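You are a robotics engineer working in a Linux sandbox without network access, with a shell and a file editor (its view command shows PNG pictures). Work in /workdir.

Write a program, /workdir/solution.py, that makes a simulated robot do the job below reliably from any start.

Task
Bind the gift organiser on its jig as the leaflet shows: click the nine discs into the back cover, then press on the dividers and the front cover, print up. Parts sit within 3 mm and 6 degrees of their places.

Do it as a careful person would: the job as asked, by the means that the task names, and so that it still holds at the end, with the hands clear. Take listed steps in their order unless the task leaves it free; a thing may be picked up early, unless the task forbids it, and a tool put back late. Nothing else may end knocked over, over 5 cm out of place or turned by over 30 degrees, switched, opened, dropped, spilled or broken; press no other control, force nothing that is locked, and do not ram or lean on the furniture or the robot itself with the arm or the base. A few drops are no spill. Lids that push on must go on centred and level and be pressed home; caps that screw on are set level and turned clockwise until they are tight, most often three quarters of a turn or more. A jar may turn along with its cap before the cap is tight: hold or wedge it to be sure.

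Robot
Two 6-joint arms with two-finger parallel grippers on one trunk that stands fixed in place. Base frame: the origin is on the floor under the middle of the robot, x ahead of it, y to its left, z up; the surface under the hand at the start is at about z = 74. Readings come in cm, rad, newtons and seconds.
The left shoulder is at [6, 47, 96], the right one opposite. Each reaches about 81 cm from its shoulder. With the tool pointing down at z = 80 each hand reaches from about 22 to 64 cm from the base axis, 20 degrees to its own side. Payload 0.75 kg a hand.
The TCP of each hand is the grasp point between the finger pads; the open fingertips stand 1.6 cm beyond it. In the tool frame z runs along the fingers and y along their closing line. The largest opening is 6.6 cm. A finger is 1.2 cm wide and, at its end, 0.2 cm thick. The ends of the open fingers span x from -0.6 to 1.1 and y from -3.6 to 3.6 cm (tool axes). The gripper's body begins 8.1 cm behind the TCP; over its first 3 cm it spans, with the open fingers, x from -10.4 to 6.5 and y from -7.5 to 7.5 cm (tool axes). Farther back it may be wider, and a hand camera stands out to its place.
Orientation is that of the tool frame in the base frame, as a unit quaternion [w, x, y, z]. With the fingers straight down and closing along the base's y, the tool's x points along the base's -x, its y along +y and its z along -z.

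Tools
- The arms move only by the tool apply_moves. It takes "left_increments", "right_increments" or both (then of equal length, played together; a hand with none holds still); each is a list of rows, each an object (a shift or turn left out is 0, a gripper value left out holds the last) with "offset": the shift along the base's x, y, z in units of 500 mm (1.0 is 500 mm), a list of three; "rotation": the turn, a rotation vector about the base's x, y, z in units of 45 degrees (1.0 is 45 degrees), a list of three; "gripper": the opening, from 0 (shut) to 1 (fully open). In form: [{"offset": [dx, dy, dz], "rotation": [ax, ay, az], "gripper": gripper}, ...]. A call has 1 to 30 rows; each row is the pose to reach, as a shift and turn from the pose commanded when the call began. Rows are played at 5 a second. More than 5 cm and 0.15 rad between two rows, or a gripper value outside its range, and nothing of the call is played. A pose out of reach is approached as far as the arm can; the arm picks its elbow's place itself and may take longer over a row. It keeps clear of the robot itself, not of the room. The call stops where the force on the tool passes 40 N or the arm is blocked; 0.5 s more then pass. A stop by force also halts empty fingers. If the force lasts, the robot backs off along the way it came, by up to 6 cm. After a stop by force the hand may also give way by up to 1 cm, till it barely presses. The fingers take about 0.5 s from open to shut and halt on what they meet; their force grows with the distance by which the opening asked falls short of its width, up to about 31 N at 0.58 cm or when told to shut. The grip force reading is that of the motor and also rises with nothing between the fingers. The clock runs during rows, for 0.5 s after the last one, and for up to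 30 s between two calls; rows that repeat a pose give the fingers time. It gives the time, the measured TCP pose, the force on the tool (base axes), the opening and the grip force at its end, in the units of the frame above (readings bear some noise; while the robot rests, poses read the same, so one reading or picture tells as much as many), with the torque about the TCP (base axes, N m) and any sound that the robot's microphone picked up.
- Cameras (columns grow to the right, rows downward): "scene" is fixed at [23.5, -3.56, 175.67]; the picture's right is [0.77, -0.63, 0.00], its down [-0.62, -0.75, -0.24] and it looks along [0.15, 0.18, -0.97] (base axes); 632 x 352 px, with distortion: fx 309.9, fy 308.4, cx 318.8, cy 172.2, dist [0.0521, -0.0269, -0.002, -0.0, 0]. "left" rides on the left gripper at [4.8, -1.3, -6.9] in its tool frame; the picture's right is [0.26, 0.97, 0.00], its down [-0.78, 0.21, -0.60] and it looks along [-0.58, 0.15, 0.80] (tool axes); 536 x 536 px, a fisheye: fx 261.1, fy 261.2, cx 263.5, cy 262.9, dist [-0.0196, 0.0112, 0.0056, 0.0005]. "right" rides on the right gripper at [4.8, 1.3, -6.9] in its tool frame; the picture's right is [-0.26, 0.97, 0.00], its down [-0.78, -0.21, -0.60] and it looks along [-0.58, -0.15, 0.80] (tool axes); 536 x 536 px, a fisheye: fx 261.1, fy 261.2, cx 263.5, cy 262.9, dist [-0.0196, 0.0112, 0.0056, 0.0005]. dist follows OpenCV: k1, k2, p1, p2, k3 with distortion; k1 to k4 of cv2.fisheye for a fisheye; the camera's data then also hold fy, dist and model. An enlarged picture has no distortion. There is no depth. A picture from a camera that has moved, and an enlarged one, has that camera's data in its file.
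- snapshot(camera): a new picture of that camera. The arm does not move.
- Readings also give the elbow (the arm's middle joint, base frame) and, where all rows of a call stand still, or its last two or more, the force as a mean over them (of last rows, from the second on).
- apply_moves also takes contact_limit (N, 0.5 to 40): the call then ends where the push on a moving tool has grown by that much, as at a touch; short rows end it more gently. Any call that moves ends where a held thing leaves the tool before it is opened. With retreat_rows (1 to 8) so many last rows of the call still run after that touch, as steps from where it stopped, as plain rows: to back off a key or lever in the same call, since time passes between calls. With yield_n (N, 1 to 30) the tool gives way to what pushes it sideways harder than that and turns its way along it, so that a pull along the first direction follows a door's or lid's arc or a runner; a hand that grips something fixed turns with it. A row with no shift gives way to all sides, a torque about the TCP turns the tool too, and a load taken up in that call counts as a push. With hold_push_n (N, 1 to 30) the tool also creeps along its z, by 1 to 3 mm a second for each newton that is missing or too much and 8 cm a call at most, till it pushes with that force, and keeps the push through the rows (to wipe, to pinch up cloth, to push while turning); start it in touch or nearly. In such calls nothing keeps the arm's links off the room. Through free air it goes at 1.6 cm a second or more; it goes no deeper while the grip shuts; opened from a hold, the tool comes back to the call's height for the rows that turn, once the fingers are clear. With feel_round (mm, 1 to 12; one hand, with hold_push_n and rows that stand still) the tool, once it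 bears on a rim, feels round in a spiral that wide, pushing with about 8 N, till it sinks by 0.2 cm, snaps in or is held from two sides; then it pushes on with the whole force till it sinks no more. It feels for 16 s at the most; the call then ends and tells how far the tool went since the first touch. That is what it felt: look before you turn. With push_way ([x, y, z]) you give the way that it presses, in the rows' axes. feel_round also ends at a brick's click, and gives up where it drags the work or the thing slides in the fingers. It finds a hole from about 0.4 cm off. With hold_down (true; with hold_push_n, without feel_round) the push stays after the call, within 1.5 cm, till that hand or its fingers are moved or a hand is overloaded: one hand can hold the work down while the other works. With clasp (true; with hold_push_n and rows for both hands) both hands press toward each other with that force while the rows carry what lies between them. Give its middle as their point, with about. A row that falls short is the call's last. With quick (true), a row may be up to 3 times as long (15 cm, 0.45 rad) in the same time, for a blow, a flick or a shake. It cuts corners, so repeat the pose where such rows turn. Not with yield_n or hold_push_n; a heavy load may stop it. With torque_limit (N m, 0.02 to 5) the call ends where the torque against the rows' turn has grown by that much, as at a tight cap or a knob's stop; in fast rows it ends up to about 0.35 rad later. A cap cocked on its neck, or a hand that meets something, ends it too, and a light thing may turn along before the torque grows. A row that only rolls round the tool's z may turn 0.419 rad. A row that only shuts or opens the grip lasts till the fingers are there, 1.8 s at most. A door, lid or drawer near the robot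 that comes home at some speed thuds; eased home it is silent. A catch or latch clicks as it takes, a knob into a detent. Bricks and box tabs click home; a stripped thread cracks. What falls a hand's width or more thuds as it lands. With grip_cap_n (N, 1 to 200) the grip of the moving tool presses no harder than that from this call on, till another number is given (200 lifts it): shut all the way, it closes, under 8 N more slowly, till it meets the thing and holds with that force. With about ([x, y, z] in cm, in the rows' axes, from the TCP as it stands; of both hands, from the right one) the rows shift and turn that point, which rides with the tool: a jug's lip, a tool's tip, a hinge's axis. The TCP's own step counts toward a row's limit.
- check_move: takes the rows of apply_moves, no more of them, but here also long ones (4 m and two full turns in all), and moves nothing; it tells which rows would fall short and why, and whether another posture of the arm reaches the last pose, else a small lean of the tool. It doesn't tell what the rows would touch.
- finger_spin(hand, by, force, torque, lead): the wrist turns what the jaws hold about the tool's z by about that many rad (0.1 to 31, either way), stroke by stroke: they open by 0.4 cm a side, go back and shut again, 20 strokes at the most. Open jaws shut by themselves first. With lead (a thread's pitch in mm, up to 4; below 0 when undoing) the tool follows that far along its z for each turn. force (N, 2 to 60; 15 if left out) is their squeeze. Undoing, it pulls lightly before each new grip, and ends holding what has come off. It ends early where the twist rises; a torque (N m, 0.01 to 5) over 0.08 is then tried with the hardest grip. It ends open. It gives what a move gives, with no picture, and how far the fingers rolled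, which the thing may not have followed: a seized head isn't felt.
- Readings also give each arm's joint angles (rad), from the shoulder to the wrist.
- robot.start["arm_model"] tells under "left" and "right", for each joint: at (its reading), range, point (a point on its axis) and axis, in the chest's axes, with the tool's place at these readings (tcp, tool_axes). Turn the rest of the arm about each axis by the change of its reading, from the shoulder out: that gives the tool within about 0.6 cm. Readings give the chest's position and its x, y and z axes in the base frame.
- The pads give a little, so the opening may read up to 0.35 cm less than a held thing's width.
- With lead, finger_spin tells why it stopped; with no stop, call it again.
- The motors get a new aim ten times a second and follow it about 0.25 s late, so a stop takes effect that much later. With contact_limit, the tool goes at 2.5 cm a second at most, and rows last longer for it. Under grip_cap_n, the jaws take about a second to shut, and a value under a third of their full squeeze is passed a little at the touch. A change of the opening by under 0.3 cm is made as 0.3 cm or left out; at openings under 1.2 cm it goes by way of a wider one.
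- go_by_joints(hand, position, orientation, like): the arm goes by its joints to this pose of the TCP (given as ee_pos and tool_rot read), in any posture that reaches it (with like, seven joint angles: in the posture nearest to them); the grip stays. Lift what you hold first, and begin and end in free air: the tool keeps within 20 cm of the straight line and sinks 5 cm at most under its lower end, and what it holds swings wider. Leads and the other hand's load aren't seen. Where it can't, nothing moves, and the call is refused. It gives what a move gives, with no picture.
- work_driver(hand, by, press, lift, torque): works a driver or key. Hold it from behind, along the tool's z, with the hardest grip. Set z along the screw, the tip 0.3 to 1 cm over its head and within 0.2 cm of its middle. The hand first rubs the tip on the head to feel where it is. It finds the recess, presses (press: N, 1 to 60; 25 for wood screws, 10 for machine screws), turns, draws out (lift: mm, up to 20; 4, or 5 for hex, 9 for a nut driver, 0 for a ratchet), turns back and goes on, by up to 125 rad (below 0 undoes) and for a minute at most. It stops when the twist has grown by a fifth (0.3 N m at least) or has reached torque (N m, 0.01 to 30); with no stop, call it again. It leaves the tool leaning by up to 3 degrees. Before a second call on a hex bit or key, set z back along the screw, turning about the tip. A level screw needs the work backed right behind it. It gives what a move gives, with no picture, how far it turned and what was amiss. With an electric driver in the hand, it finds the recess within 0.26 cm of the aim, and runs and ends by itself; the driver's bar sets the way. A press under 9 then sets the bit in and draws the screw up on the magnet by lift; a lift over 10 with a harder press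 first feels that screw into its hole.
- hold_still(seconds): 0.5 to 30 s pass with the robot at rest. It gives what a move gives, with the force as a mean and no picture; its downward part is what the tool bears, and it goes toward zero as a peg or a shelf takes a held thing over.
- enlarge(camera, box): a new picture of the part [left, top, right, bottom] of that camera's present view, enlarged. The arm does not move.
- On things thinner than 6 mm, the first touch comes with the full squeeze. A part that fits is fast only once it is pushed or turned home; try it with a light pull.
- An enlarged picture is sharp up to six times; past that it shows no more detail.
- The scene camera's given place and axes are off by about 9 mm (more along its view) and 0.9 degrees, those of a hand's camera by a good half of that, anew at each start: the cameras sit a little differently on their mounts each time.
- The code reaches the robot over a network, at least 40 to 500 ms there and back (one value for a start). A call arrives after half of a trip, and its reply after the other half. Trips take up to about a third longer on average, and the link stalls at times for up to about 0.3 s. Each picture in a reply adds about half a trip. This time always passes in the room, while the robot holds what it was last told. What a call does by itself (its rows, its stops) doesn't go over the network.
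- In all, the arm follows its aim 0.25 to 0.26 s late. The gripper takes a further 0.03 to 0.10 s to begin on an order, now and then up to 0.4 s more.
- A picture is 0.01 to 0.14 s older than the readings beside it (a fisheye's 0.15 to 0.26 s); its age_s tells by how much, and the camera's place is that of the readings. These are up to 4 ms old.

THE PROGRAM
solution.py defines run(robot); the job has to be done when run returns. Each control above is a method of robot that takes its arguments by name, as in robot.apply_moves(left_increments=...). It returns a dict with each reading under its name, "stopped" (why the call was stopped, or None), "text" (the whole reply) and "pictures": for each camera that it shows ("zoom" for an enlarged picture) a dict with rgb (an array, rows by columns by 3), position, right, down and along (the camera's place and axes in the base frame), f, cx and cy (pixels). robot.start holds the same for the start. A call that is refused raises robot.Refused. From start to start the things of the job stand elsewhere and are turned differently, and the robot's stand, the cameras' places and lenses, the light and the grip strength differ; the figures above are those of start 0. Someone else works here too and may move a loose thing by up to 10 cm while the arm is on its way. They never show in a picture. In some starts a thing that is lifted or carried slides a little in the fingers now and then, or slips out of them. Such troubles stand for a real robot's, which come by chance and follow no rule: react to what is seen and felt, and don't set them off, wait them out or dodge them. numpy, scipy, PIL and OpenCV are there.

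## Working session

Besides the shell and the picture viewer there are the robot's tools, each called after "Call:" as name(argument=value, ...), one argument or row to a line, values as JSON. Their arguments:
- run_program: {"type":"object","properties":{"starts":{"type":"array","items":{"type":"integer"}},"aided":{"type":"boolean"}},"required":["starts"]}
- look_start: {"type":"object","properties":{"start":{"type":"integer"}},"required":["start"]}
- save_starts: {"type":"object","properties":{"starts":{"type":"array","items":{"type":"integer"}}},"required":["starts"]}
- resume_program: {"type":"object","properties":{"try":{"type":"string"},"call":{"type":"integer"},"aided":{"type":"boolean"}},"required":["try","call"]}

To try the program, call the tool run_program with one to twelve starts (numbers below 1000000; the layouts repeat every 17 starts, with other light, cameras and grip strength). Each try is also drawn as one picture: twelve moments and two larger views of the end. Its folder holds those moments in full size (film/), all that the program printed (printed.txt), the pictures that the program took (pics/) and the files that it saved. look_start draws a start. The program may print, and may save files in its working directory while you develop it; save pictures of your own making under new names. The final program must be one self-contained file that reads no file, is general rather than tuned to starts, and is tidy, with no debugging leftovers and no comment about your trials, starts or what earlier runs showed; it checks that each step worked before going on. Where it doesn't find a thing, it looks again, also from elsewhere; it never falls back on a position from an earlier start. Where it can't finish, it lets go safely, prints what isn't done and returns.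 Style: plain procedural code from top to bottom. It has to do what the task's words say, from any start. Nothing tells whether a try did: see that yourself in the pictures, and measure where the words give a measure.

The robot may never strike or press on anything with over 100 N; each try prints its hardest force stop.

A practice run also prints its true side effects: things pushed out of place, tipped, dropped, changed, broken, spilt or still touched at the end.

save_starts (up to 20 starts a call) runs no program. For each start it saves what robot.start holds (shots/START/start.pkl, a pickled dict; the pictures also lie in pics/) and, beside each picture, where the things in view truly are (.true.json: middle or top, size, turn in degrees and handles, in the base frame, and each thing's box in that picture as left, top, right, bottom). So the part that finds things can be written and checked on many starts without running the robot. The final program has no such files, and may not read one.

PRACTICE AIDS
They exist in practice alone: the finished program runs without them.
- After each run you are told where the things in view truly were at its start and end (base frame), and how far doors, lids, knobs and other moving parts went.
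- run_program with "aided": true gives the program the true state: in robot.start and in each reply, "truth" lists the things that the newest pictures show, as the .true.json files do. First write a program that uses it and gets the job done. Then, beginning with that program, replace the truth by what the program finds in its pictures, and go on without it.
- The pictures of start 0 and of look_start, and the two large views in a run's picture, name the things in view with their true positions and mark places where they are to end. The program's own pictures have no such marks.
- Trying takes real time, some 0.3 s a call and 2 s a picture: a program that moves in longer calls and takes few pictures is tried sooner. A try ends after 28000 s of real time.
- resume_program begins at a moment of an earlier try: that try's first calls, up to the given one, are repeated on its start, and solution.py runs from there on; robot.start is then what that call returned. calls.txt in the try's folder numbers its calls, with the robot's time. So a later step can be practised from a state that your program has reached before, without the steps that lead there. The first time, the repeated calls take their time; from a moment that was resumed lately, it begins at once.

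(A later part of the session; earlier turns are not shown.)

```bash
cd /workdir/dev && cat vis.py vis2.py
```

```text
import numpy as np
import cv2
from scipy.optimize import linear_sum_assignment
from scipy.spatial.transform import Rotation


# ---------------------------------------------------------------- geometry

def turn(vector):
    return Rotation.from_rotvec(np.asarray(vector, float)).as_matrix()


def turn_of(matrix):
    return Rotation.from_matrix(matrix[:3, :3]).as_rotvec()


def rx(degrees):
    return turn([np.radians(degrees), 0, 0])


def ry(degrees):
    return turn([0, np.radians(degrees), 0])


def rz(degrees):
    return turn([0, 0, np.radians(degrees)])


def frame(place=(0, 0, 0), axes=None):
    T = np.eye(4)
    T[:3, 3] = place
    if axes is not None:
        T[:3, :3] = axes
    return T


def inv(T):
    return frame(-T[:3, :3].T @ T[:3, 3], T[:3, :3].T)


def carry(T, points):
    return np.asarray(points, float) @ T[:3, :3].T + T[:3, 3]


def camera_frame(pic):
    axes = np.column_stack([pic['right'], pic['down'], pic['along']])
    return frame(pic['position'], Rotation.from_matrix(axes).as_matrix())


def tool_frame(reply, hand):
    w, x, y, z = reply[hand + '_tool_rot']
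    return frame(reply[hand + '_ee_pos'], Rotation.from_quat([x, y, z, w]).as_matrix())


def pixels(pic, points):
    """Pixels of points given in the camera's own axes."""
    x, y, z = points[..., 0], points[..., 1], points[..., 2]
    model = pic.get('model')
    if model == 'fisheye':
        k = pic['dist']
        r = np.maximum(np.hypot(x, y), 1e-9)
        a = np.arctan2(r, z)
        a2 = a * a
        s = a * (1 + a2 * (k[0] + a2 * (k[1] + a2 * (k[2] + a2 * k[3])))) / r
        s = np.where(a < 1.3, s, 1e3)
        x, y = x * s, y * s
    else:
        z = np.maximum(z, 1e-3)
        x, y = x / z, y / z
        if pic.get('dist') is not None:
            k1, k2, p1, p2, k3 = pic['dist']
            r2 = np.minimum(x * x + y * y, 2.0)
            s = 1 + r2 * (k1 + r2 * (k2 + r2 * k3))
            x, y = (x * s + 2 * p1 * x * y + p2 * (r2 + 2 * x * x),
                    y * s + p1 * (r2 + 2 * y * y) + 2 * p2 * x * y)
    return np.stack([pic['cx'] + pic['f'] * x, pic['cy'] + pic.get('fy', pic['f']) * y], -1)


def in_view(pic, uv, margin=2):
    h, w = pic['rgb'].shape[:2]
    ok = (uv[..., 0] > margin) & (uv[..., 0] < w - 1 - margin) & (uv[..., 1] > margin) & (uv[..., 1] < h - 1 - margin)
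    if pic.get('model') == 'fisheye':
        ok &= np.hypot(uv[..., 0] - pic['cx'], uv[..., 1] - pic['cy']) < 1.06 * pic['f'] - margin
    return ok


def colours(pic, uv):
    """Red, green and blue at these pixels, and how golden they are whatever the light."""
    if 'float' not in pic:
        rgb = np.asarray(pic['rgb'], np.float32)
        pic['float'] = np.dstack([rgb, 700 * (rgb[..., 1] - rgb[..., 2]) / (rgb.sum(2) + 40)])
    flat = uv.reshape(-1, uv.shape[-2], 2).astype(np.float32)
    out = cv2.remap(pic['float'], flat, None, cv2.INTER_LINEAR, borderMode=cv2.BORDER_REPLICATE)
    return out.reshape(uv.shape[:-1] + (4,))


# ---------------------------------------------------------------- fitting outlines to a picture

RED, GREEN, BLUE, GOLD = np.eye(4)
BRIGHT = 0.58 * (RED + GREEN + BLUE)
WOOD = 0.8 * RED - 0.5 * BLUE
ANY = np.zeros(4)


def edge(a, b, side, contrast=BRIGHT, step=0.25):
    """Rows of point, direction, side and the change of colour expected toward that side."""
    a, b = np.asarray(a, float), np.asarray(b, float)
    length = np.linalg.norm(b - a)
    n = max(1, int(round(length / step)))
    points = a + np.outer((np.arange(n) + 0.5) / n, b - a)
    return np.hstack([points, np.tile(np.r_[(b - a) / length, side, contrast], (n, 1))])


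def edge_profiles(pic, T, model, reach):
    """For each model point: its pixel, the outline's normal there, and the edge strength along that normal."""
    P = carry(T, model[:, :3])
    uv = pixels(pic, P)
    along = pixels(pic, P + 0.01 * model[:, 3:6] @ T[:3, :3].T) - uv
    along /= np.maximum(np.linalg.norm(along, axis=1, keepdims=True), 1e-9)
    normal = along[:, ::-1] * [1, -1]
    side = pixels(pic, P + 0.01 * model[:, 6:9] @ T[:3, :3].T) - uv
    normal *= np.where((side * normal).sum(1) < 0, -1, 1)[:, None]
    s = np.arange(-2 * int(reach) - 4, 2 * int(reach) + 5) / 2
    grid = uv[:, None] + s[None, :, None] * normal[:, None]
    profile = sum(colours(pic, grid + k * along[:, None]) for k in (-1.5, -0.5, 0.5, 1.5)) / 4
    change = (profile[:, 4:] + profile[:, 3:-1] - profile[:, 1:-3] - profile[:, :-4]) / 2
    strength = np.where(model[:, 9:].any(1)[:, None], np.einsum('nsc,nc->ns', change, model[:, 9:]),
                        np.linalg.norm(change[..., :3], axis=2))
    strength = np.where(in_view(pic, grid[:, 2:-2]), strength, 0)
    if 'hidden' in pic:
        at = np.clip(np.round(grid[:, 2:-2]).astype(int), 0, np.array(pic['hidden'].shape[::-1]) - 1)
        strength = np.where(pic['hidden'][at[..., 1], at[..., 0]], 0, strength)
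    return uv, normal, s[2:-2], strength


def find_edges(pic, T, model, reach, least=12):
    uv, normal, s, strength = edge_profiles(pic, T, model, reach)
    mid = strength[:, 1:-1]
    peak = (mid >= strength[:, :-2]) & (mid > strength[:, 2:]) & (strength[:, :-2] > 0) & (strength[:, 2:] > 0)
    score = np.where(peak & (mid > least), np.sqrt(np.maximum(mid, 0)) * np.exp(-(s[1:-1] / reach) ** 2), 0)
    i, n = score.argmax(1) + 1, np.arange(len(model))
    a, b, c = strength[n, i - 1], strength[n, i], strength[n, i + 1]
    shift = s[i] + 0.25 * (a - c) / np.minimum(a - 2 * b + c, -1e-6)
    weight = np.where(score.max(1) > 0, np.clip(b / 50, 0.2, 1), 0)
    return uv, normal, np.where(weight > 0, shift, 0), weight


def fit_outline(views, model, T0, spread, reaches, pivot=(0, 0, 0), start=None):
    """Refine a thing's pose T so that its outline meets the edges in views, a list of (picture, camera from world).

    spread: how far T0 may be off (degrees about, then cm along, the thing's axes at pivot). Returns the pose and,
    for each view and point, whether an edge lies on it."""
    P = frame(pivot)
    sigma = np.r_[np.radians(spread[:3]), spread[3:]]
    T = T0 if start is None else start
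    for reach in reaches:
        M = model(T) if callable(model) else model
        D = inv(T0 @ P) @ T @ P
        x = np.r_[turn_of(D), D[:3, 3]]
        rows, shifts, weights = [], [], []
        for pic, C in views:
            uv, normal, shift, weight = find_edges(pic, C @ T, M, reach)
            J = np.empty((len(M), 6))
            for k, d in enumerate(np.eye(6) * 1e-4):
                nudged = C @ T @ P @ frame(d[3:], turn(d[:3])) @ inv(P)
                J[:, k] = ((pixels(pic, carry(nudged, M[:, :3])) - uv) * normal).sum(1) / 1e-4
            rows.append(np.where(weight[:, None] > 0, J, 0))
            shifts.append(shift)
            weights.append(weight)
        J, shift, weight = np.vstack(rows), np.concatenate(shifts), np.concatenate(weights)
        d = np.zeros(6)
        for width in np.geomspace(reach, max(reach / 6, 0.5), 8):
            w = weight / (1 + ((shift - J @ d) / width) ** 2) ** 2 / max(width, 1.0) ** 2
            d = np.linalg.solve(J.T @ (w[:, None] * J) + np.diag(sigma ** -2.0), J.T @ (w * shift) - x / sigma ** 2)
        T = T @ P @ frame(d[3:], turn(d[:3])) @ inv(P)
    return T, ((weight > 0) & (np.abs(shift - J @ d) < 1.0)).reshape(len(views), -1)


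def best_shift(pic, T, model, shifts, gap=2.0):
    """The shift of the model (in its own axes) at which its outline shows the most contrast, and that contrast."""
    _, normal, _, _ = edge_profiles(pic, T, model, 1)
    signed = model[:, 9:].any(1)
    scores = []
    for part in np.array_split(shifts, 1 + len(shifts) * len(model) // 200000):
        uv = pixels(pic, carry(T, model[None, :, :3] + part[:, None]))
        change = colours(pic, uv + gap * normal) - colours(pic, uv - gap * normal)
        strength = np.where(signed, np.einsum('snc,nc->sn', change, model[:, 9:]), np.linalg.norm(change[..., :3], axis=2))
        scores.append(np.where(in_view(pic, uv), np.tanh(strength / 50), 0).mean(1))
    scores = np.concatenate(scores)
    return shifts[scores.argmax()], scores.max()


def contrast_at(pic, T, model, normal, moves, pivot, gap):
    """How much contrast the outline shows after each of these moves (turn about pivot, then shift; its own axes)."""
    turned = np.einsum('sij,nj->sni', turn(moves[:, :3]), model[:, :3] - pivot) + (pivot + moves[:, None, 3:])
    uv = pixels(pic, carry(T, turned))
    change = colours(pic, uv + gap * normal) - colours(pic, uv - gap * normal)
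    strength = np.where(model[:, 9:].any(1), np.einsum('snc,nc->sn', change, model[:, 9:]), np.linalg.norm(change[..., :3], axis=2))
    return np.where(in_view(pic, uv), np.tanh(strength / 50), 0).mean(1)


def search_pose(pic, T, model, spread, pivot, count=2400):
    """The pose near T at which the outline shows the most contrast: the best of many tries breed the next ones."""
    rng = np.random.default_rng(0)
    pivot = np.asarray(pivot, float)
    sigma = np.r_[np.radians(spread[:3]), spread[3:]]
    _, normal, _, _ = edge_profiles(pic, T, model, 1)
    moves = rng.normal(size=(3 * count, 6)) * sigma
    for n, gap in enumerate((5, 4, 3, 2.5, 2, 1.5)):
        scores = contrast_at(pic, T, model, normal, moves, pivot, gap) - 0.004 * ((moves / sigma) ** 2).sum(1)
        best = moves[np.argsort(-scores)[:count // 40]]
        young = best[rng.integers(len(best), size=count)] + rng.normal(size=(count, 6)) * sigma * 0.35 * 0.7 ** n
        moves = np.vstack([best, young])
    return T @ frame(pivot + best[0, 3:], turn(best[0, :3])) @ frame(-pivot), scores.max()


def lattice(*axes):
    return np.stack(np.meshgrid(*axes, indexing='ij'), -1).reshape(-1, len(axes))


def span(half, step):
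    n = int(round(half / step))
    return np.arange(-n, n + 1) * step


# ---------------------------------------------------------------- the fingers

def finger_outline(width):
    parts = []
    for s in (-1, 1):
        front, back = np.array([0.82, s * (width / 2 + 0.166), 1.6]), np.array([-0.157, s * width / 2, 1.6])
        up_front, up_back = np.array([0.204, s * 0.419, -1]), np.array([-0.348, s * 0.091, -1])
        parts += [edge(back + [0.15, 0, 0], back + [0.85, 0, 0], (0, 0, 1), step=0.07),
                  edge(front + 0.2 * up_front, front + 2.2 * up_front, (0, 0, 1), step=0.14),
                  edge(back + 0.2 * up_back, back + 2.7 * up_back, (0, 0, 1), step=0.16)]
    return np.vstack(parts)


def fit_fingers(pic, nominal, width):
    """Where the tool truly is in the camera's axes, from the outline of its open fingers."""
    model = finger_outline(width)
    shift, _ = best_shift(pic, nominal, model, lattice(span(1.5, 0.15), span(1.35, 0.15), span(1.5, 0.3)), gap=3)
    T, on = fit_outline([(pic, np.eye(4))], model, nominal, [0.15, 0.15, 0.15, 0.6, 0.6, 0.6], [6, 4, 3, 2],
                        pivot=inv(nominal)[:3, 3], start=nominal @ frame(shift))
    return T, on.mean()


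# ---------------------------------------------------------------- discs and their holder
# A disc's frame has x along its axis. The holder's has its origin on its top, and x along the discs' axes.

RADIUS = 1.6
HALF_THICK = 0.35
SEATS = [np.array([7.0 * i, 5.2 * j, 0.7]) for j in (-1, 0, 1) for i in (-1, 0, 1)]


def disc_outline(centre, eye, lowest, step=0.2):
    """The outline of an upright disc as seen from eye, without what lies under the height lowest."""
    rounding = 0.25
    ray = (centre - eye) / np.linalg.norm(centre - eye)
    e1 = np.cross(ray, [1, 0, 0])
    e1 /= np.linalg.norm(e1)
    angles = np.linspace(0, 2 * np.pi, 240)[:, None]
    out = np.cos(angles) * e1 + np.sin(angles) * np.cross(ray, e1)
    for _ in range(3):
        radial = out * [0, 1, 1]
        radial /= np.maximum(np.linalg.norm(radial, axis=1, keepdims=True), 1e-9)
        P = centre + (RADIUS - rounding) * radial + (HALF_THICK - rounding) * np.sign(out) * [1, 0, 0] + rounding * out
        rays = (P - eye) / np.linalg.norm(P - eye, axis=1, keepdims=True)
        out = out - (out * rays).sum(1, keepdims=True) * rays
        out /= np.linalg.norm(out, axis=1, keepdims=True)
    flat = np.diff(P, axis=0)
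    flat -= np.outer(flat @ ray, ray)
    way = np.r_[0, np.cumsum(np.linalg.norm(flat, axis=1))]
    at = np.arange(step / 2, way[-1], step)
    P, out = (np.column_stack([np.interp(at, way, a[:, k]) for k in range(3)]) for a in (P, out))
    along = np.cross(out, P - eye)
    along /= np.linalg.norm(along, axis=1, keepdims=True)
    return np.hstack([P, along, out, np.tile(-GOLD, (len(P), 1))])[P[:, 2] > lowest]


def slot_outline(x, y):
    parts = [edge((x + s * 0.39, y - 1.45, 0), (x + s * 0.39, y + 1.45, 0), (s, 0, 0), RED, 0.35) for s in (-1, 1)]
    parts += [edge((x - 0.27, y + s * 1.6, 0), (x + 0.27, y + s * 1.6, 0), (0, s, 0), RED, 0.18) for s in (-1, 1)]
    return np.vstack(parts)


def holder_outline(eye, full):
    """The holder's rim, with discs in the seats listed in full and the other slots empty."""
    parts = [disc_outline(seat, eye, 0.2, 0.45) if k in full else slot_outline(*seat[:2]) for k, seat in enumerate(SEATS)]
    corners = np.array([[10, 8, 0], [-10, 8, 0], [-10, -8, 0], [10, -8, 0], [10, 8, 0]], float)
    for a, b in zip(corners[:-1], corners[1:]):
        inward = np.cross([0, 0, 1], b - a) / np.linalg.norm(b - a)
        side_shows = (eye - a) @ inward < 0
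        parts.append(edge(a, b, inward, BRIGHT if side_shows else WOOD, 0.3))
    return np.vstack(parts)


# ---------------------------------------------------------------- the jig
# Its frame: the origin in the middle pocket, on the wood; x along the spine, y away from the cover, z up.

PITCH = 2.54
SPINE = -0.45
POCKETS = [np.array([k * PITCH, 0, 0.6]) for k in range(-4, 5)]


def jig_outline(eye, seated, bare=True):
    """The jig with discs in the pockets listed in seated; with bare, the back cover's edges too."""
    parts = [edge((-13.4, 2.74, 0), (13.4, 2.74, 0), (0, -1, 0), WOOD, 0.5)]
    for k, centre in enumerate(POCKETS):
        x = centre[0]
        if k in seated:
            disc = disc_outline(centre, eye, 0.3, 0.3)
            ground = disc[:, 1] + (disc[:, 1] - eye[1]) * disc[:, 2] / (eye[2] - disc[:, 2])
            parts.append(disc[ground > SPINE + 0.2])
        else:
            parts.append(edge((x - 0.25, 1.6, 0), (x + 0.25, 1.6, 0), (0, 1, 0), RED, 0.17))
            for s in (-1, 1):
                parts.append(edge((x + s * 0.395, -0.2, 0), (x + s * 0.395, 1.45, 0), (s, 0, 0), RED, 0.27))
                parts.append(edge((x + s * 0.14, -1.19, 0.12), (x + s * 0.3, -1.19, 0.12), (0, 1, 0), RED))
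        if k < 8 and bare:
            parts.append(edge((x + 0.6, SPINE, 0.12), (x + 1.94, SPINE, 0.12), (0, 1, 0), GREEN, 0.45))
    for s in (-1, 1):
        parts.append(edge((s * 13.69, 2.4, 0), (s * 13.69, -4, 0), (-s, 0, 0), WOOD, 0.45))
        if bare:
            parts.append(edge((s * 12.09, -1, 0.1), (s * 12.09, -19, 0.1), (s, 0, 0), GREEN, 0.6))
    return np.vstack(parts)


def jig_far_outline():
    """The jig's sides and the fence opposite the pockets."""
    parts = [edge((s * 13.69, -4, 0), (s * 13.69, -18.5, 0), (-s, 0, 0), WOOD, 0.45) for s in (-1, 1)]
    return np.vstack(parts + [edge((-11.5, -20.85, 1.83), (11.5, -20.85, 1.83), (0, 1, 0), RED, 0.45),
                              edge((-11.5, -19.55, 1.3), (11.5, -19.55, 1.3), (0, -1, 0), BRIGHT, 0.7)])


# ---------------------------------------------------------------- searching the table

CELL = 0.4


def table_map(pic, C, xs, ys, z):
    """The table from above, as whether each cell is wooden or red, and whether it is red."""
    cells = lattice(xs, ys, [z]).reshape(len(xs), len(ys), 3)
    uv = pixels(pic, carry(C, cells))
    r, g, b, _ = np.moveaxis(colours(pic, uv), -1, 0)
    tint = np.dstack([g - b, r - g]) / (r + g + b + 30)[..., None]
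    seen = in_view(pic, uv) & (r + g + b > 170)
    tint -= np.median(tint[seen], axis=0) if seen.any() else 0
    tint = np.clip((tint - (0.006, 0.07)) / (0.022, 0.08), 0, 1) * seen[..., None]
    return np.dstack([tint.max(2), tint[..., 1]]).astype(np.float32)


def search_table(pic, C, pattern, z, from_y):
    """The pose on the table at which a pattern of boxes (x, y, half sizes, tint) matches best, and how well."""
    offsets = span(np.linalg.norm(np.abs(pattern[0][:2]) + pattern[0][2:4]), CELL)
    xs, ys = np.arange(25 + offsets[0], 65 - offsets[0], CELL), np.arange(from_y + offsets[0], 55 - offsets[0], CELL)
    tint = table_map(pic, C, xs, ys, z)
    best = (-1, None)
    for yaw in span(40, 4):
        local = lattice(offsets, offsets) @ rz(yaw)[:2, :2]
        template = np.zeros((len(local), 2), np.float32)
        mask = np.zeros((len(local), 2), np.float32)
        for box in pattern:
            inside = (np.abs(local - box[:2]) < box[2:4]).all(1)
            template[inside], mask[inside] = box[4:], 1
        shape = (len(offsets), len(offsets), 2)
        match = cv2.matchTemplate(tint, template.reshape(shape), cv2.TM_CCOEFF_NORMED, mask=mask.reshape(shape))
        match = np.where(np.isfinite(match) & (match <= 1), match, 0)
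        i, j = np.unravel_index(match.argmax(), match.shape)
        if match[i, j] > best[0]:
            best = (match[i, j], frame([xs[i] - offsets[0], ys[j] - offsets[0], z], rz(yaw)))
    return best[1], best[0]


JIG_PATTERN = [(0, -9.7, 16, 14.5, 0, 0), (0, -9.7, 13.7, 12.5, 1, 0), (0, -9.95, 12.1, 9.5, 1, 1)]
HOLDER_PATTERN = [(0, 0, 12.5, 10.5, 0, 0), (0, 0, 10, 8, 1, 0)]


# ---------------------------------------------------------------- the sheets
# A sheet's frame: the origin in the middle of its spine; x along the spine, the sheet toward -y, its print toward z.

ORDER = ['green', 'yellow', 'pink', 'purple', 'blue', 'floral']
SLOT_PITCH = 3.0


def sheet_size(name):
    """Half the length of the spine, and the width without the tab."""
    return (12.05, 19.0) if name == 'floral' else (11.75, 18.0)


def tab_start(name):
    """Where a sheet's tab begins. The tabs step along the free edge in the order of binding."""
    return -11.4 + 4.56 * ORDER.index(name)


def fore_edge(name):
    """The pieces of the edge opposite the spine, as from x, to x and y."""
    half, width = sheet_size(name)
    if name not in ORDER[:5]:
        return [(0.5 - half, half - 0.5, -width)]
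    tab = tab_start(name)
    pieces = [(0.5 - half, tab - 0.3, -width), (tab + 0.5, tab + 4.1, -width - 1), (tab + 4.9, half - 0.5, -width)]
    return [p for p in pieces if p[1] > p[0]]


def box_outline(left, right, near, far, contrast, step):
    """A rectangle on a sheet's face, with the change of colour expected toward its inside."""
    parts = [edge((x, near - 0.4, 0.1), (x, far + 0.4, 0.1), (s, 0, 0), contrast, step) for x, s in ((left, 1), (right, -1))]
    parts += [edge((left + 0.4, y, 0.1), (right - 0.4, y, 0.1), (0, s, 0), contrast, step) for y, s in ((near, -1), (far, 1))]
    return np.vstack(parts)


def label_outline(name, step):
    return box_outline(*((-2.55, 3.8, -4.33, -15.6) if name == 'floral' else (-1.5, 2.55, -4.1, -14.65)), BRIGHT, step)


def face_outline(name, step=0.35):
    """A sheet seen from its printed side: its edges and its label, and on the cover the border of the print."""
    half, width = sheet_size(name)
    if name == 'floral':
        parts = [box_outline(-half, half, 0, -width, BRIGHT, step),
                 box_outline(0.37 - half, half - 0.37, -1.32, 0.37 - width, -BRIGHT, step)]
    else:
        parts = [edge((0.5 - half, 0, 0.1), (half - 0.5, 0, 0.1), (0, 1, 0), ANY, step)]
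        parts += [edge((a, y, 0.1), (b, y, 0.1), (0, 1, 0), ANY, step) for a, b, y in fore_edge(name)]
        parts += [edge((s * half, -0.5, 0.1), (s * half, 0.5 - width, 0.1), (1, 0, 0), ANY, step) for s in (-1, 1)]
    return np.vstack(parts + [label_outline(name, step / 2)])


def rim_outline(name, slot, eye, far_end):
    """The cut edges of a sheet that stands in a slot of the sorter, seen from beside and above it."""
    half, width = sheet_size(name)
    middle = -slot * SLOT_PITCH
    toward = np.sign(eye[2] - middle)
    parts = []
    for z, contrast in ((middle - 0.1 * toward, ANY), (middle + 0.1 * toward, BRIGHT)):
        parts.append(edge((-half, -4, z), (-half, 0.5 - width, z), (0, 0, -toward), contrast, 0.5))
        parts += [edge((a, y, z), (b, y, z), (0, 0, -toward), contrast, 0.7) for a, b, y in fore_edge(name)]
    if far_end:
        parts.append(edge((half, -4, middle), (half, 0.5 - width, middle), (1, 0, 0), ANY, 0.7))
    return np.vstack(parts)
```

```bash
cd /workdir/dev; cat devlog.py; cat res.py; cat e16.py; cat lg.sh; cat dbg.py; cat st.py; ls ../runs 2>/dev/null || ls ..
```

```text
import pickle
np.set_printoptions(precision=2, suppress=True, linewidth=170)
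LOGF=open('log.txt','w'); NCALL=[0]
def P(*a): print(*a,file=LOGF,flush=True)
CALLS=[]
def LOG(hand,steps,grip,options,r,asked,moved):
    CALLS.append((hand,asked,moved,r[hand+'_contact_force']))
    extra=[l for l in r['text'].split('\n') if not l.startswith(('clock','left','right','chest','truth'))]
    P('  ',r['clock'],hand[0],np.array(steps[-1])[:3],len(steps),'' if grip is None else 'g%.1f'%np.atleast_1d(grip)[-1],options or '','p',np.array(r[hand+'_ee_pos']),'F',r[hand+'_contact_force'],'w',r[hand+'_width'],r[hand+'_gripper_force'],' | '.join(extra)[:300])
def vec(T): return np.r_[np.degrees(turn_of(T)),T[:3,3]]
SAVED={}
def save(name,obj):
    n=SAVED[name]=SAVED.get(name,-1)+1
    strip=lambda o: {k:v for k,v in o.items() if k!='float'} if isinstance(o,dict) else o
    pickle.dump(tuple(map(strip,obj)) if isinstance(obj,tuple) else obj,open('%s%d.pkl'%(name,n),'wb'))
def save_state(name='state'): save(name,{k:v for k,v in state.items() if k not in('robot','reply')})
def truth(pat,r=None):
    r=r or state['robot'].snapshot(camera='scene')
    return [t for t in r.get('truth',[]) if any(p in t['name'] for p in pat.split('|'))]
def ptruth(pat,r=None):
    if "truth" not in state["robot"].start: return
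    for t in truth(pat,r): P('   T',t['name'],t.get('centre'),t.get('yaw'),t.get('tilt'),t.get('foot_top_z'))
def zoom_at(cam,pic,C,p,half):
    u,v=pixels(pic,carry(C,p)); return state['robot'].enlarge(camera=cam,box=[int(u-half),int(v-half),int(u+half),int(v+half)])
def restore(robot,path):
    begin(robot); s=pickle.load(open(path,'rb')); state.update(s)
    robot.start['arm_model']=pickle.load(open('/workdir/shots/8/start.pkl','rb'))['arm_model']
    state['reply']=robot.hold_still(seconds=0.5)

def ladder(name, S, marks):
    grip, start = grip_on(name), tool('right')
    width = sheet_size(name)[1] + (name == ORDER[0])
    slide = np.clip(tab_start(name) + 5.4, 0, 6.5)
    hinge = carry(S, [grip[0, 3], 0, 0])
    steep = np.degrees(np.arctan2(-S[2, 1], S[1, 1]))
    def slope(degrees): return rx(-degrees) @ [0, -1, 0]
    def jaws(u): return min(1.0 + 14 * u, 6.6)
    def pose(u):
        done = min(u, 1)
        lean = steep + (74 - steep) * done
        foot = hinge + done * (np.array([hinge[0], SPINE, stack() + 0.2]) - hinge)
        rests = foot + width * slope(steep + (13 - steep) * done) + [slide * min(u / 0.55, 1), 0, 0]
        on_finger = (width + grip[1, 3] + 1.7) * (1 - done ** 2)
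        place = rests + (1.7 - on_finger) * slope(lean) + jaws(u) / 2 * (rx(-lean) @ [0, 0, 1]) - [0, 4 * (u - done), 0]
        return frame(start[:3, 3] + place - carry(S, grip[:3, 3]), rx(steep - lean) @ start[:3, :3])
    set_grip('right', jaws(0))
    u0=0; cur=S
    for u1 in marks:
        if u1>0:
            st=np.arange(u0+0.05,u1+0.01,0.05)
            play('right',[gap(pose(u0),pose(u)) for u in st],grip=[jaws(u) for u in st])
        u0=u1
        pic=glance()
        g=frame([0,SPINE-0.2,stack()+.3],rx(-(steep + (13 - steep) * min(u1,1))))
        cur=see_sheet(pic,name,g,[4,2,3,.4,.7,.4],(0,0,0))
        P('U',u1,None if cur is None else (vec(cur),carry(cur,CORNERS).ravel()),vec(inv(pose(u1))@tool('right')))
        z=state['robot'].enlarge(camera='left',box=[60,20,400,360])
    return cur

def run(robot):
    restore(robot,'/workdir/runs/028_start20/state13.pkl')
    state['slots']={5:'floral'}
    watch()
    S=see_held('blue',inclined(1.3),[2,2,2,.5,.5,.5])
    ladder('blue',S,[0,.1,.2,.3,.4,.5,.6,.7,.8,.9,1.0,1.1,1.2])
    ptruth('blue')
#!/bin/bash
# compact log: lg.sh run_start [grep pattern]
sed -E 's/  +/ /g; s/([0-9]\.[0-9]{2})[0-9]+/\1/g' /workdir/runs/$1/log.txt | cut -c1-190 | grep -E "${2:-.}"
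from vis import *
import pickle,glob,json
from mont import mont
np.set_printoptions(precision=3, suppress=True, linewidth=160)
def load(run,name,start='*'): return pickle.load(open(sorted(glob.glob(f'/workdir/runs/{run:03d}_start{start}/{name}.pkl'))[0],'rb'))
def shot(i): return pickle.load(open(f'/workdir/shots/{i}/start.pkl','rb'))
def overlay(pic,T,M,ok=None,scale=2,crop=None,im=None):
    if im is None: im=cv2.resize(np.ascontiguousarray(pic['rgb'][...,::-1]),None,fx=scale,fy=scale,interpolation=cv2.INTER_CUBIC)
    uv=pixels(pic,carry(T,M[:,:3]))
    for k,p in enumerate(uv):
        if np.all(np.abs(p)<2000):
            q=(p+0.5)*scale-0.5
            cv2.circle(im,(int(round(q[0])),int(round(q[1]))),1,(0,255,0) if ok is None or ok[k] else (255,0,255),-1)
    if crop: im=im[crop[1]*scale:crop[3]*scale,crop[0]*scale:crop[2]*scale]
    return im
def vec(T): return np.r_[np.degrees(turn_of(T)),T[:3,3]]
exec(open('vis2.py').read())
def rect(pic,T,x0,x1,y0,y1,res=30,z=.1):
    xs,ys=np.arange(x0,x1,1/res),np.arange(y1,y0,-1/res)
    g=lattice(ys,xs,[z])[:,[1,0,2]].reshape(len(ys),len(xs),3)
    return colours(pic,pixels(pic,carry(T,g)))[...,2::-1].astype(np.uint8).copy()
def trueS(t): return frame(np.array(t['centre'])-[0,0,9.5],rz(t['yaw']%180-90)@rx(-90))
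def rpic(d,n):
    p=json.load(open(f'{d}/pics/{n}.json')); p['rgb']=cv2.imread(f'{d}/pics/{n}.png')[...,::-1].copy(); return p
def lefts(d): return [f.split('/')[-1][:-4] for f in sorted(glob.glob(d+'/pics/*_left.png'))][1:]
def files(d,name): return sorted(glob.glob(f'/workdir/runs/{d}/{name}[0-9]*.pkl'),key=lambda f:int(f.split(name)[-1][:-4]))
def ld(f): return pickle.load(open(f,'rb'))
import sys,glob,re
import numpy as np
def nums(s): return [float(x) for x in re.findall(r'-?\d+\.?\d*(?:e-?\d+)?',s)]
for d in sorted(glob.glob('/workdir/runs/%s_start*'%sys.argv[1])):
    t=open(d+'/log.txt').read(); out=[]
    for part in t.split('===== ')[1:]:
        name=part.split()[0]
        if '\nlaid' not in part: out.append(name[:2]+':--'); continue
        before,after=part.split('\nlaid')[:2]
        b=nums([l for l in before.split('\n') if l.startswith('sheet')][-1].split('[')[1].split(']')[0])
        seg=after.split(' l [')[0]
        a=nums([l for l in seg.split('\n') if l.startswith(('sheet','flat'))][-1].split('[')[1].split(']')[0])
        n=sum(l.split()[1:2]==['r'] for l in seg.split('\n'))-2
        slides=len(re.findall(r'l \[0\. 0\. 7\.\]',after))
        out.append('%s y%.1f z%.1f>%.1f,%.1f,%.1f b%d s%d%s'%(name[:2],b[4],b[5],a[2],a[3],a[4],n,slides,'' if 'snap' in part else ' FAIL'))
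    print(d.split('_')[-1][5:].rjust(3),' | '.join(out))
002_start10
003_start8
004_start8
005_start10
006_start8
006_start9
007_start8
008_start8
009_start3
009_start8
010_start13
010_start3
010_start8
011_start3
011_start8
012_start3
012_start8
013_start8
014_start8
015_start8
016_start8
017_start0
017_start1
017_start11
017_start12
017_start2
017_start4
017_start5
017_start6
017_start7
018_start8
019_start8
020_start8
021_start8
022_start8
023_start8
024_start8
025_start8
026_start8
027_start3
027_start8
028_start0
028_start1
028_start10
028_start11
028_start12
028_start2
028_start20
028_start4
028_start5
028_start6
028_start7
028_start9
029_start20
```

```bash
cd /workdir/dev && ./lg.sh 029_start20 '^U|T ' ; ls ../runs/029_start20 ../runs/029_start20/pics; python3 st.py '02[78]'
```

```text
U 0 (array([-55. , 1.03, -0.27, -0.01, -0.25, 0.75]), array([-10.01, -0.13, 0.88, 9.99, -0.37, 0.62])) [-0.04 0.03 -0.1 0.01 -0.55 0.12]
U 0.1 (array([-50.01, 0.72, -0.12, 0.08, -0.24, 0.71]), array([-9.92, -0.17, 0.81, 10.07, -0.31, 0.61])) [ 0.05 0.38 -0.26 0.27 -0.6 -0.11]
U 0.2 (array([-46.13, 0.44, -0.03, 0.08, -0.31, 0.67]), array([-9.92, -0.28, 0.74, 10.08, -0.35, 0.6 ])) [-0.12 0.34 -0.28 0.32 -0.58 -0.06]
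U 0.3 (array([-41.66, 0.38, -0.02, 0.08, -0.34, 0.74]), array([-9.92, -0.32, 0.8 , 10.08, -0.37, 0.68])) [-0.22 0.47 -0.16 0.28 -0.56 -0.03]
U 0.4 (array([-37.07, 0.38, 0.04, 0.08, -0.35, 0.76]), array([-9.92, -0.33, 0.82, 10.08, -0.36, 0.7 ])) [-0.17 0.4 -0.27 0.33 -0.56 -0.08]
U 0.5 (array([-31.37, 0.39, -0.28, 0.1 , -0.28, 0.83]), array([-9.9 , -0.21, 0.88, 10.1 , -0.34, 0.78])) [-0.15 0.2 0.24 0.25 -0.59 -0.11]
U 0.6 (array([-28.21, 0.53, -0.23, 0.09, -0.29, 0.84]), array([-9.91, -0.23, 0.91, 10.09, -0.35, 0.76])) [-0.34 0.27 0.13 0.08 -0.32 -0.11]
U 0.7 (array([-23.76, 0.43, -0.16, 0.08, -0.27, 0.89]), array([-9.92, -0.23, 0.95, 10.08, -0.32, 0.82])) [-0.42 0.17 0.08 0.13 -0.28 -0.1 ]
U 0.8 (array([-19.57, 0.46, -0.13, 0.08, -0.28, 0.9 ]), array([-9.92, -0.24, 0.97, 10.08, -0.31, 0.82])) [-0.6 -0.02 0.43 -0.07 -0.22 -0.18]
U 0.9 (array([-17.2 , 0.41, -0.83, 0.01, -0.69, 0.95]), array([-9.99, -0.54, 1. , 10.01, -0.84, 0.9 ])) [-0.74 0.12 0.2 -0.06 -0.16 -0.09]
U 1.0 (array([ 0.65, 0.28, -0.01, 0.04, -0.46, 1.04]), array([-9.96, -0.46, 1.09, 10.04, -0.46, 1. ])) [-0.87 0.1 0.32 -0.04 -0.18 -0.15]
U 1.1 (array([ 0.63, 0.32, 0.03, 0.03, -0.46, 1.04]), array([-9.97, -0.46, 1.09, 10.03, -0.45, 0.98])) [-0.02 0.38 -0.37 0.53 -0.53 0.27]
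U 1.2 (array([ 0.71, 0.29, 0. , 0.03, -0.46, 1.05]), array([-9.97, -0.46, 1.1 , 10.03, -0.45, 1. ])) [ 0.47 0.78 -0.77 1.08 -0.86 0.69]
 T blue menu divider [49.4, 7.8, 77.6] -90.0 0 [77.6, 77.7]
../runs/029_start20:
calls.txt
film
film.png
log.txt
pics
printed.txt
sheet0.pkl
sheet1.pkl
sheet10.pkl
sheet11.pkl
sheet12.pkl
sheet13.pkl
sheet2.pkl
sheet3.pkl
sheet4.pkl
sheet5.pkl
sheet6.pkl
sheet7.pkl
sheet8.pkl
sheet9.pkl
solution.py
watch0.pkl
watch1.pkl
watch2.pkl

../runs/029_start20/pics:
564_scene.json
564_scene.png
567_left.json
567_left.png
569_left.json
569_left.png
571_left.json
571_left.png
572_left.json
572_left.png
574_left.json
574_left.png
575_zoom.json
575_zoom.png
577_left.json
577_left.png
578_zoom.json
578_zoom.png
580_left.json
580_left.png
581_zoom.json
581_zoom.png
583_left.json
583_left.png
584_zoom.json
584_zoom.png
586_left.json
586_left.png
587_zoom.json
587_zoom.png
589_left.json
589_left.png
590_zoom.json
590_zoom.png
592_left.json
592_left.png
593_zoom.json
593_zoom.png
595_left.json
595_left.png
596_zoom.json
596_zoom.png
598_left.json
598_left.png
599_zoom.json
599_zoom.png
601_left.json
601_left.png
602_zoom.json
602_zoom.png
604_left.json
604_left.png
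605_zoom.json
605_zoom.png
607_left.json
607_left.png
608_zoom.json
608_zoom.png
610_left.json
610_left.png
611_zoom.json
611_zoom.png
613_scene.json
613_scene.png
  3 gr y-0.9 z0.5>-0.8,0.0,-0.6 b0 s1 | ye y-0.6 z0.9>-0.2,-0.0,-0.5 b0 s0 | pi y-0.5 z0.9>-0.3,-0.0,-0.5 b0 s0 | pu y-0.3 z0.9>0.0,-0.0,-0.4 b0 s0 | bl y-0.3 z1.0>-0.3,-0.0,-0.5 b0 s0 | fl y-0.7 z1.1>0.9,-0.1,-0.4 b0 s0
  8 gr y-0.5 z1.1>-1.7,-0.0,-0.7 b0 s1 | ye y-0.4 z1.1>-0.0,0.0,-0.5 b0 s0 | pi y-0.5 z1.1>-0.5,-0.0,-0.5 b0 s0 | pu y-0.2 z1.2>-0.3,0.0,-0.5 b0 s0 | bl y-0.4 z1.4>0.2,-0.0,-0.5 b0 s0 | fl y-0.7 z1.6>0.1,-0.1,-0.5 b0 s0
  0 gr y-0.3 z0.6>-0.3,0.0,-0.5 b0 s0 | ye y-0.6 z1.0>-0.3,0.0,-0.5 b0 s0 | pi y-0.5 z1.1>-0.2,0.0,-0.5 b0 s0 | pu y-0.2 z1.2>0.4,-0.0,-0.5 b0 s0 | bl y-0.5 z1.2>0.8,0.0,-0.5 b0 s0 | fl y-0.5 z1.3>-0.1,-0.0,-0.4 b0 s0
  1 gr y-0.3 z0.6>-1.9,0.0,-0.7 b0 s1 | ye y-0.7 z0.7>-0.7,0.0,-0.5 b0 s0 | pi y-0.2 z1.2>-0.5,0.0,-0.5 b0 s0 | pu y-0.3 z0.8>-0.5,0.0,-0.5 b0 s0 | bl y-0.5 z1.3>-0.4,-0.0,-0.5 b0 s0 | fl y-0.6 z1.3>0.2,0.0,-0.5 b0 s0
 10 
 11 gr y-0.3 z1.2>-0.2,0.0,-0.5 b0 s0 | ye y-0.3 z1.1>-0.3,-0.0,-0.5 b0 s0 | pi y-0.5 z0.9>-0.1,0.0,-0.4 b0 s0 | pu y-0.3 z0.9>-0.4,0.0,-0.4 b0 s0 | bl y-0.4 z1.4>-0.9,0.4,-1.6 b1 s9 FAIL
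 12 gr y-0.5 z1.1>-1.6,-0.1,-0.7 b0 s1 | ye y-0.4 z0.7>-0.6,-0.0,-0.5 b0 s0 | pi y-0.4 z1.1>-0.5,-0.0,-0.5 b0 s0 | pu y-0.2 z0.8>-0.3,-0.0,-0.5 b0 s0 | bl y-0.5 z1.3>-1.4,0.1,-1.7 b1 s4 | fl:--
  2 gr y-0.6 z1.0>-0.8,0.1,-0.5 b0 s1 | ye y-0.5 z0.8>-0.4,0.0,-0.5 b0 s0 | pi y-0.6 z1.0>0.2,0.1,-0.5 b0 s0 | pu y-0.4 z0.8>-0.1,0.1,-0.5 b0 s0 | bl y-0.5 z1.4>0.2,0.1,-0.4 b0 s0 | fl y-0.6 z1.3>0.2,-0.0,-0.4 b0 s0
 20 gr y-0.6 z1.1>-0.5,0.0,-0.5 b0 s0 | ye y-0.7 z0.8>-0.2,0.0,-0.5 b0 s0 | pi y-0.5 z1.0>-0.0,0.0,-0.5 b0 s0 | pu y-0.5 z1.1>-0.5,-0.0,-0.5 b0 s0 | bl y-0.5 z1.3>-0.3,0.0,-1.6 b1 s9 FAIL
  4 
  5 gr y-0.3 z0.7>-1.7,-0.1,-0.8 b0 s3 | ye y-0.6 z0.9>-0.1,-0.0,-0.5 b0 s0 | pi y-0.4 z1.0>-0.3,0.0,-0.5 b0 s0 | pu y-0.5 z1.1>0.0,0.0,-0.5 b0 s0 | bl y-0.3 z1.1>-0.1,-0.0,-0.5 b0 s0 | fl y-0.4 z1.5>0.1,-0.1,-0.5 b0 s0
  6 gr y-0.6 z0.8>-0.1,-0.0,-0.5 b0 s0 | ye y-0.4 z1.2>0.1,-0.0,-0.5 b0 s0 | pi y-0.5 z1.0>-0.3,-0.1,-0.5 b0 s0 | pu y-0.3 z1.2>0.2,-0.1,-0.4 b0 s0 | bl y-0.6 z1.0>0.3,-0.0,-0.4 b0 s0 | fl y-0.4 z1.6>0.4,-0.0,-0.4 b0 s1
  7 gr y-0.4 z1.1>-1.5,-0.1,-0.7 b0 s1 | ye y-0.4 z1.1>0.2,0.0,-0.5 b0 s0 | pi y-0.3 z1.0>-0.2,0.0,-0.4 b0 s0 | pu y-0.2 z1.0>-0.2,-0.0,-0.5 b0 s0 | bl y-0.5 z1.3>0.2,-0.0,-0.4 b0 s0 | fl y-0.2 z1.6>0.7,-0.1,-0.4 b0 s0
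  9 gr:--
```

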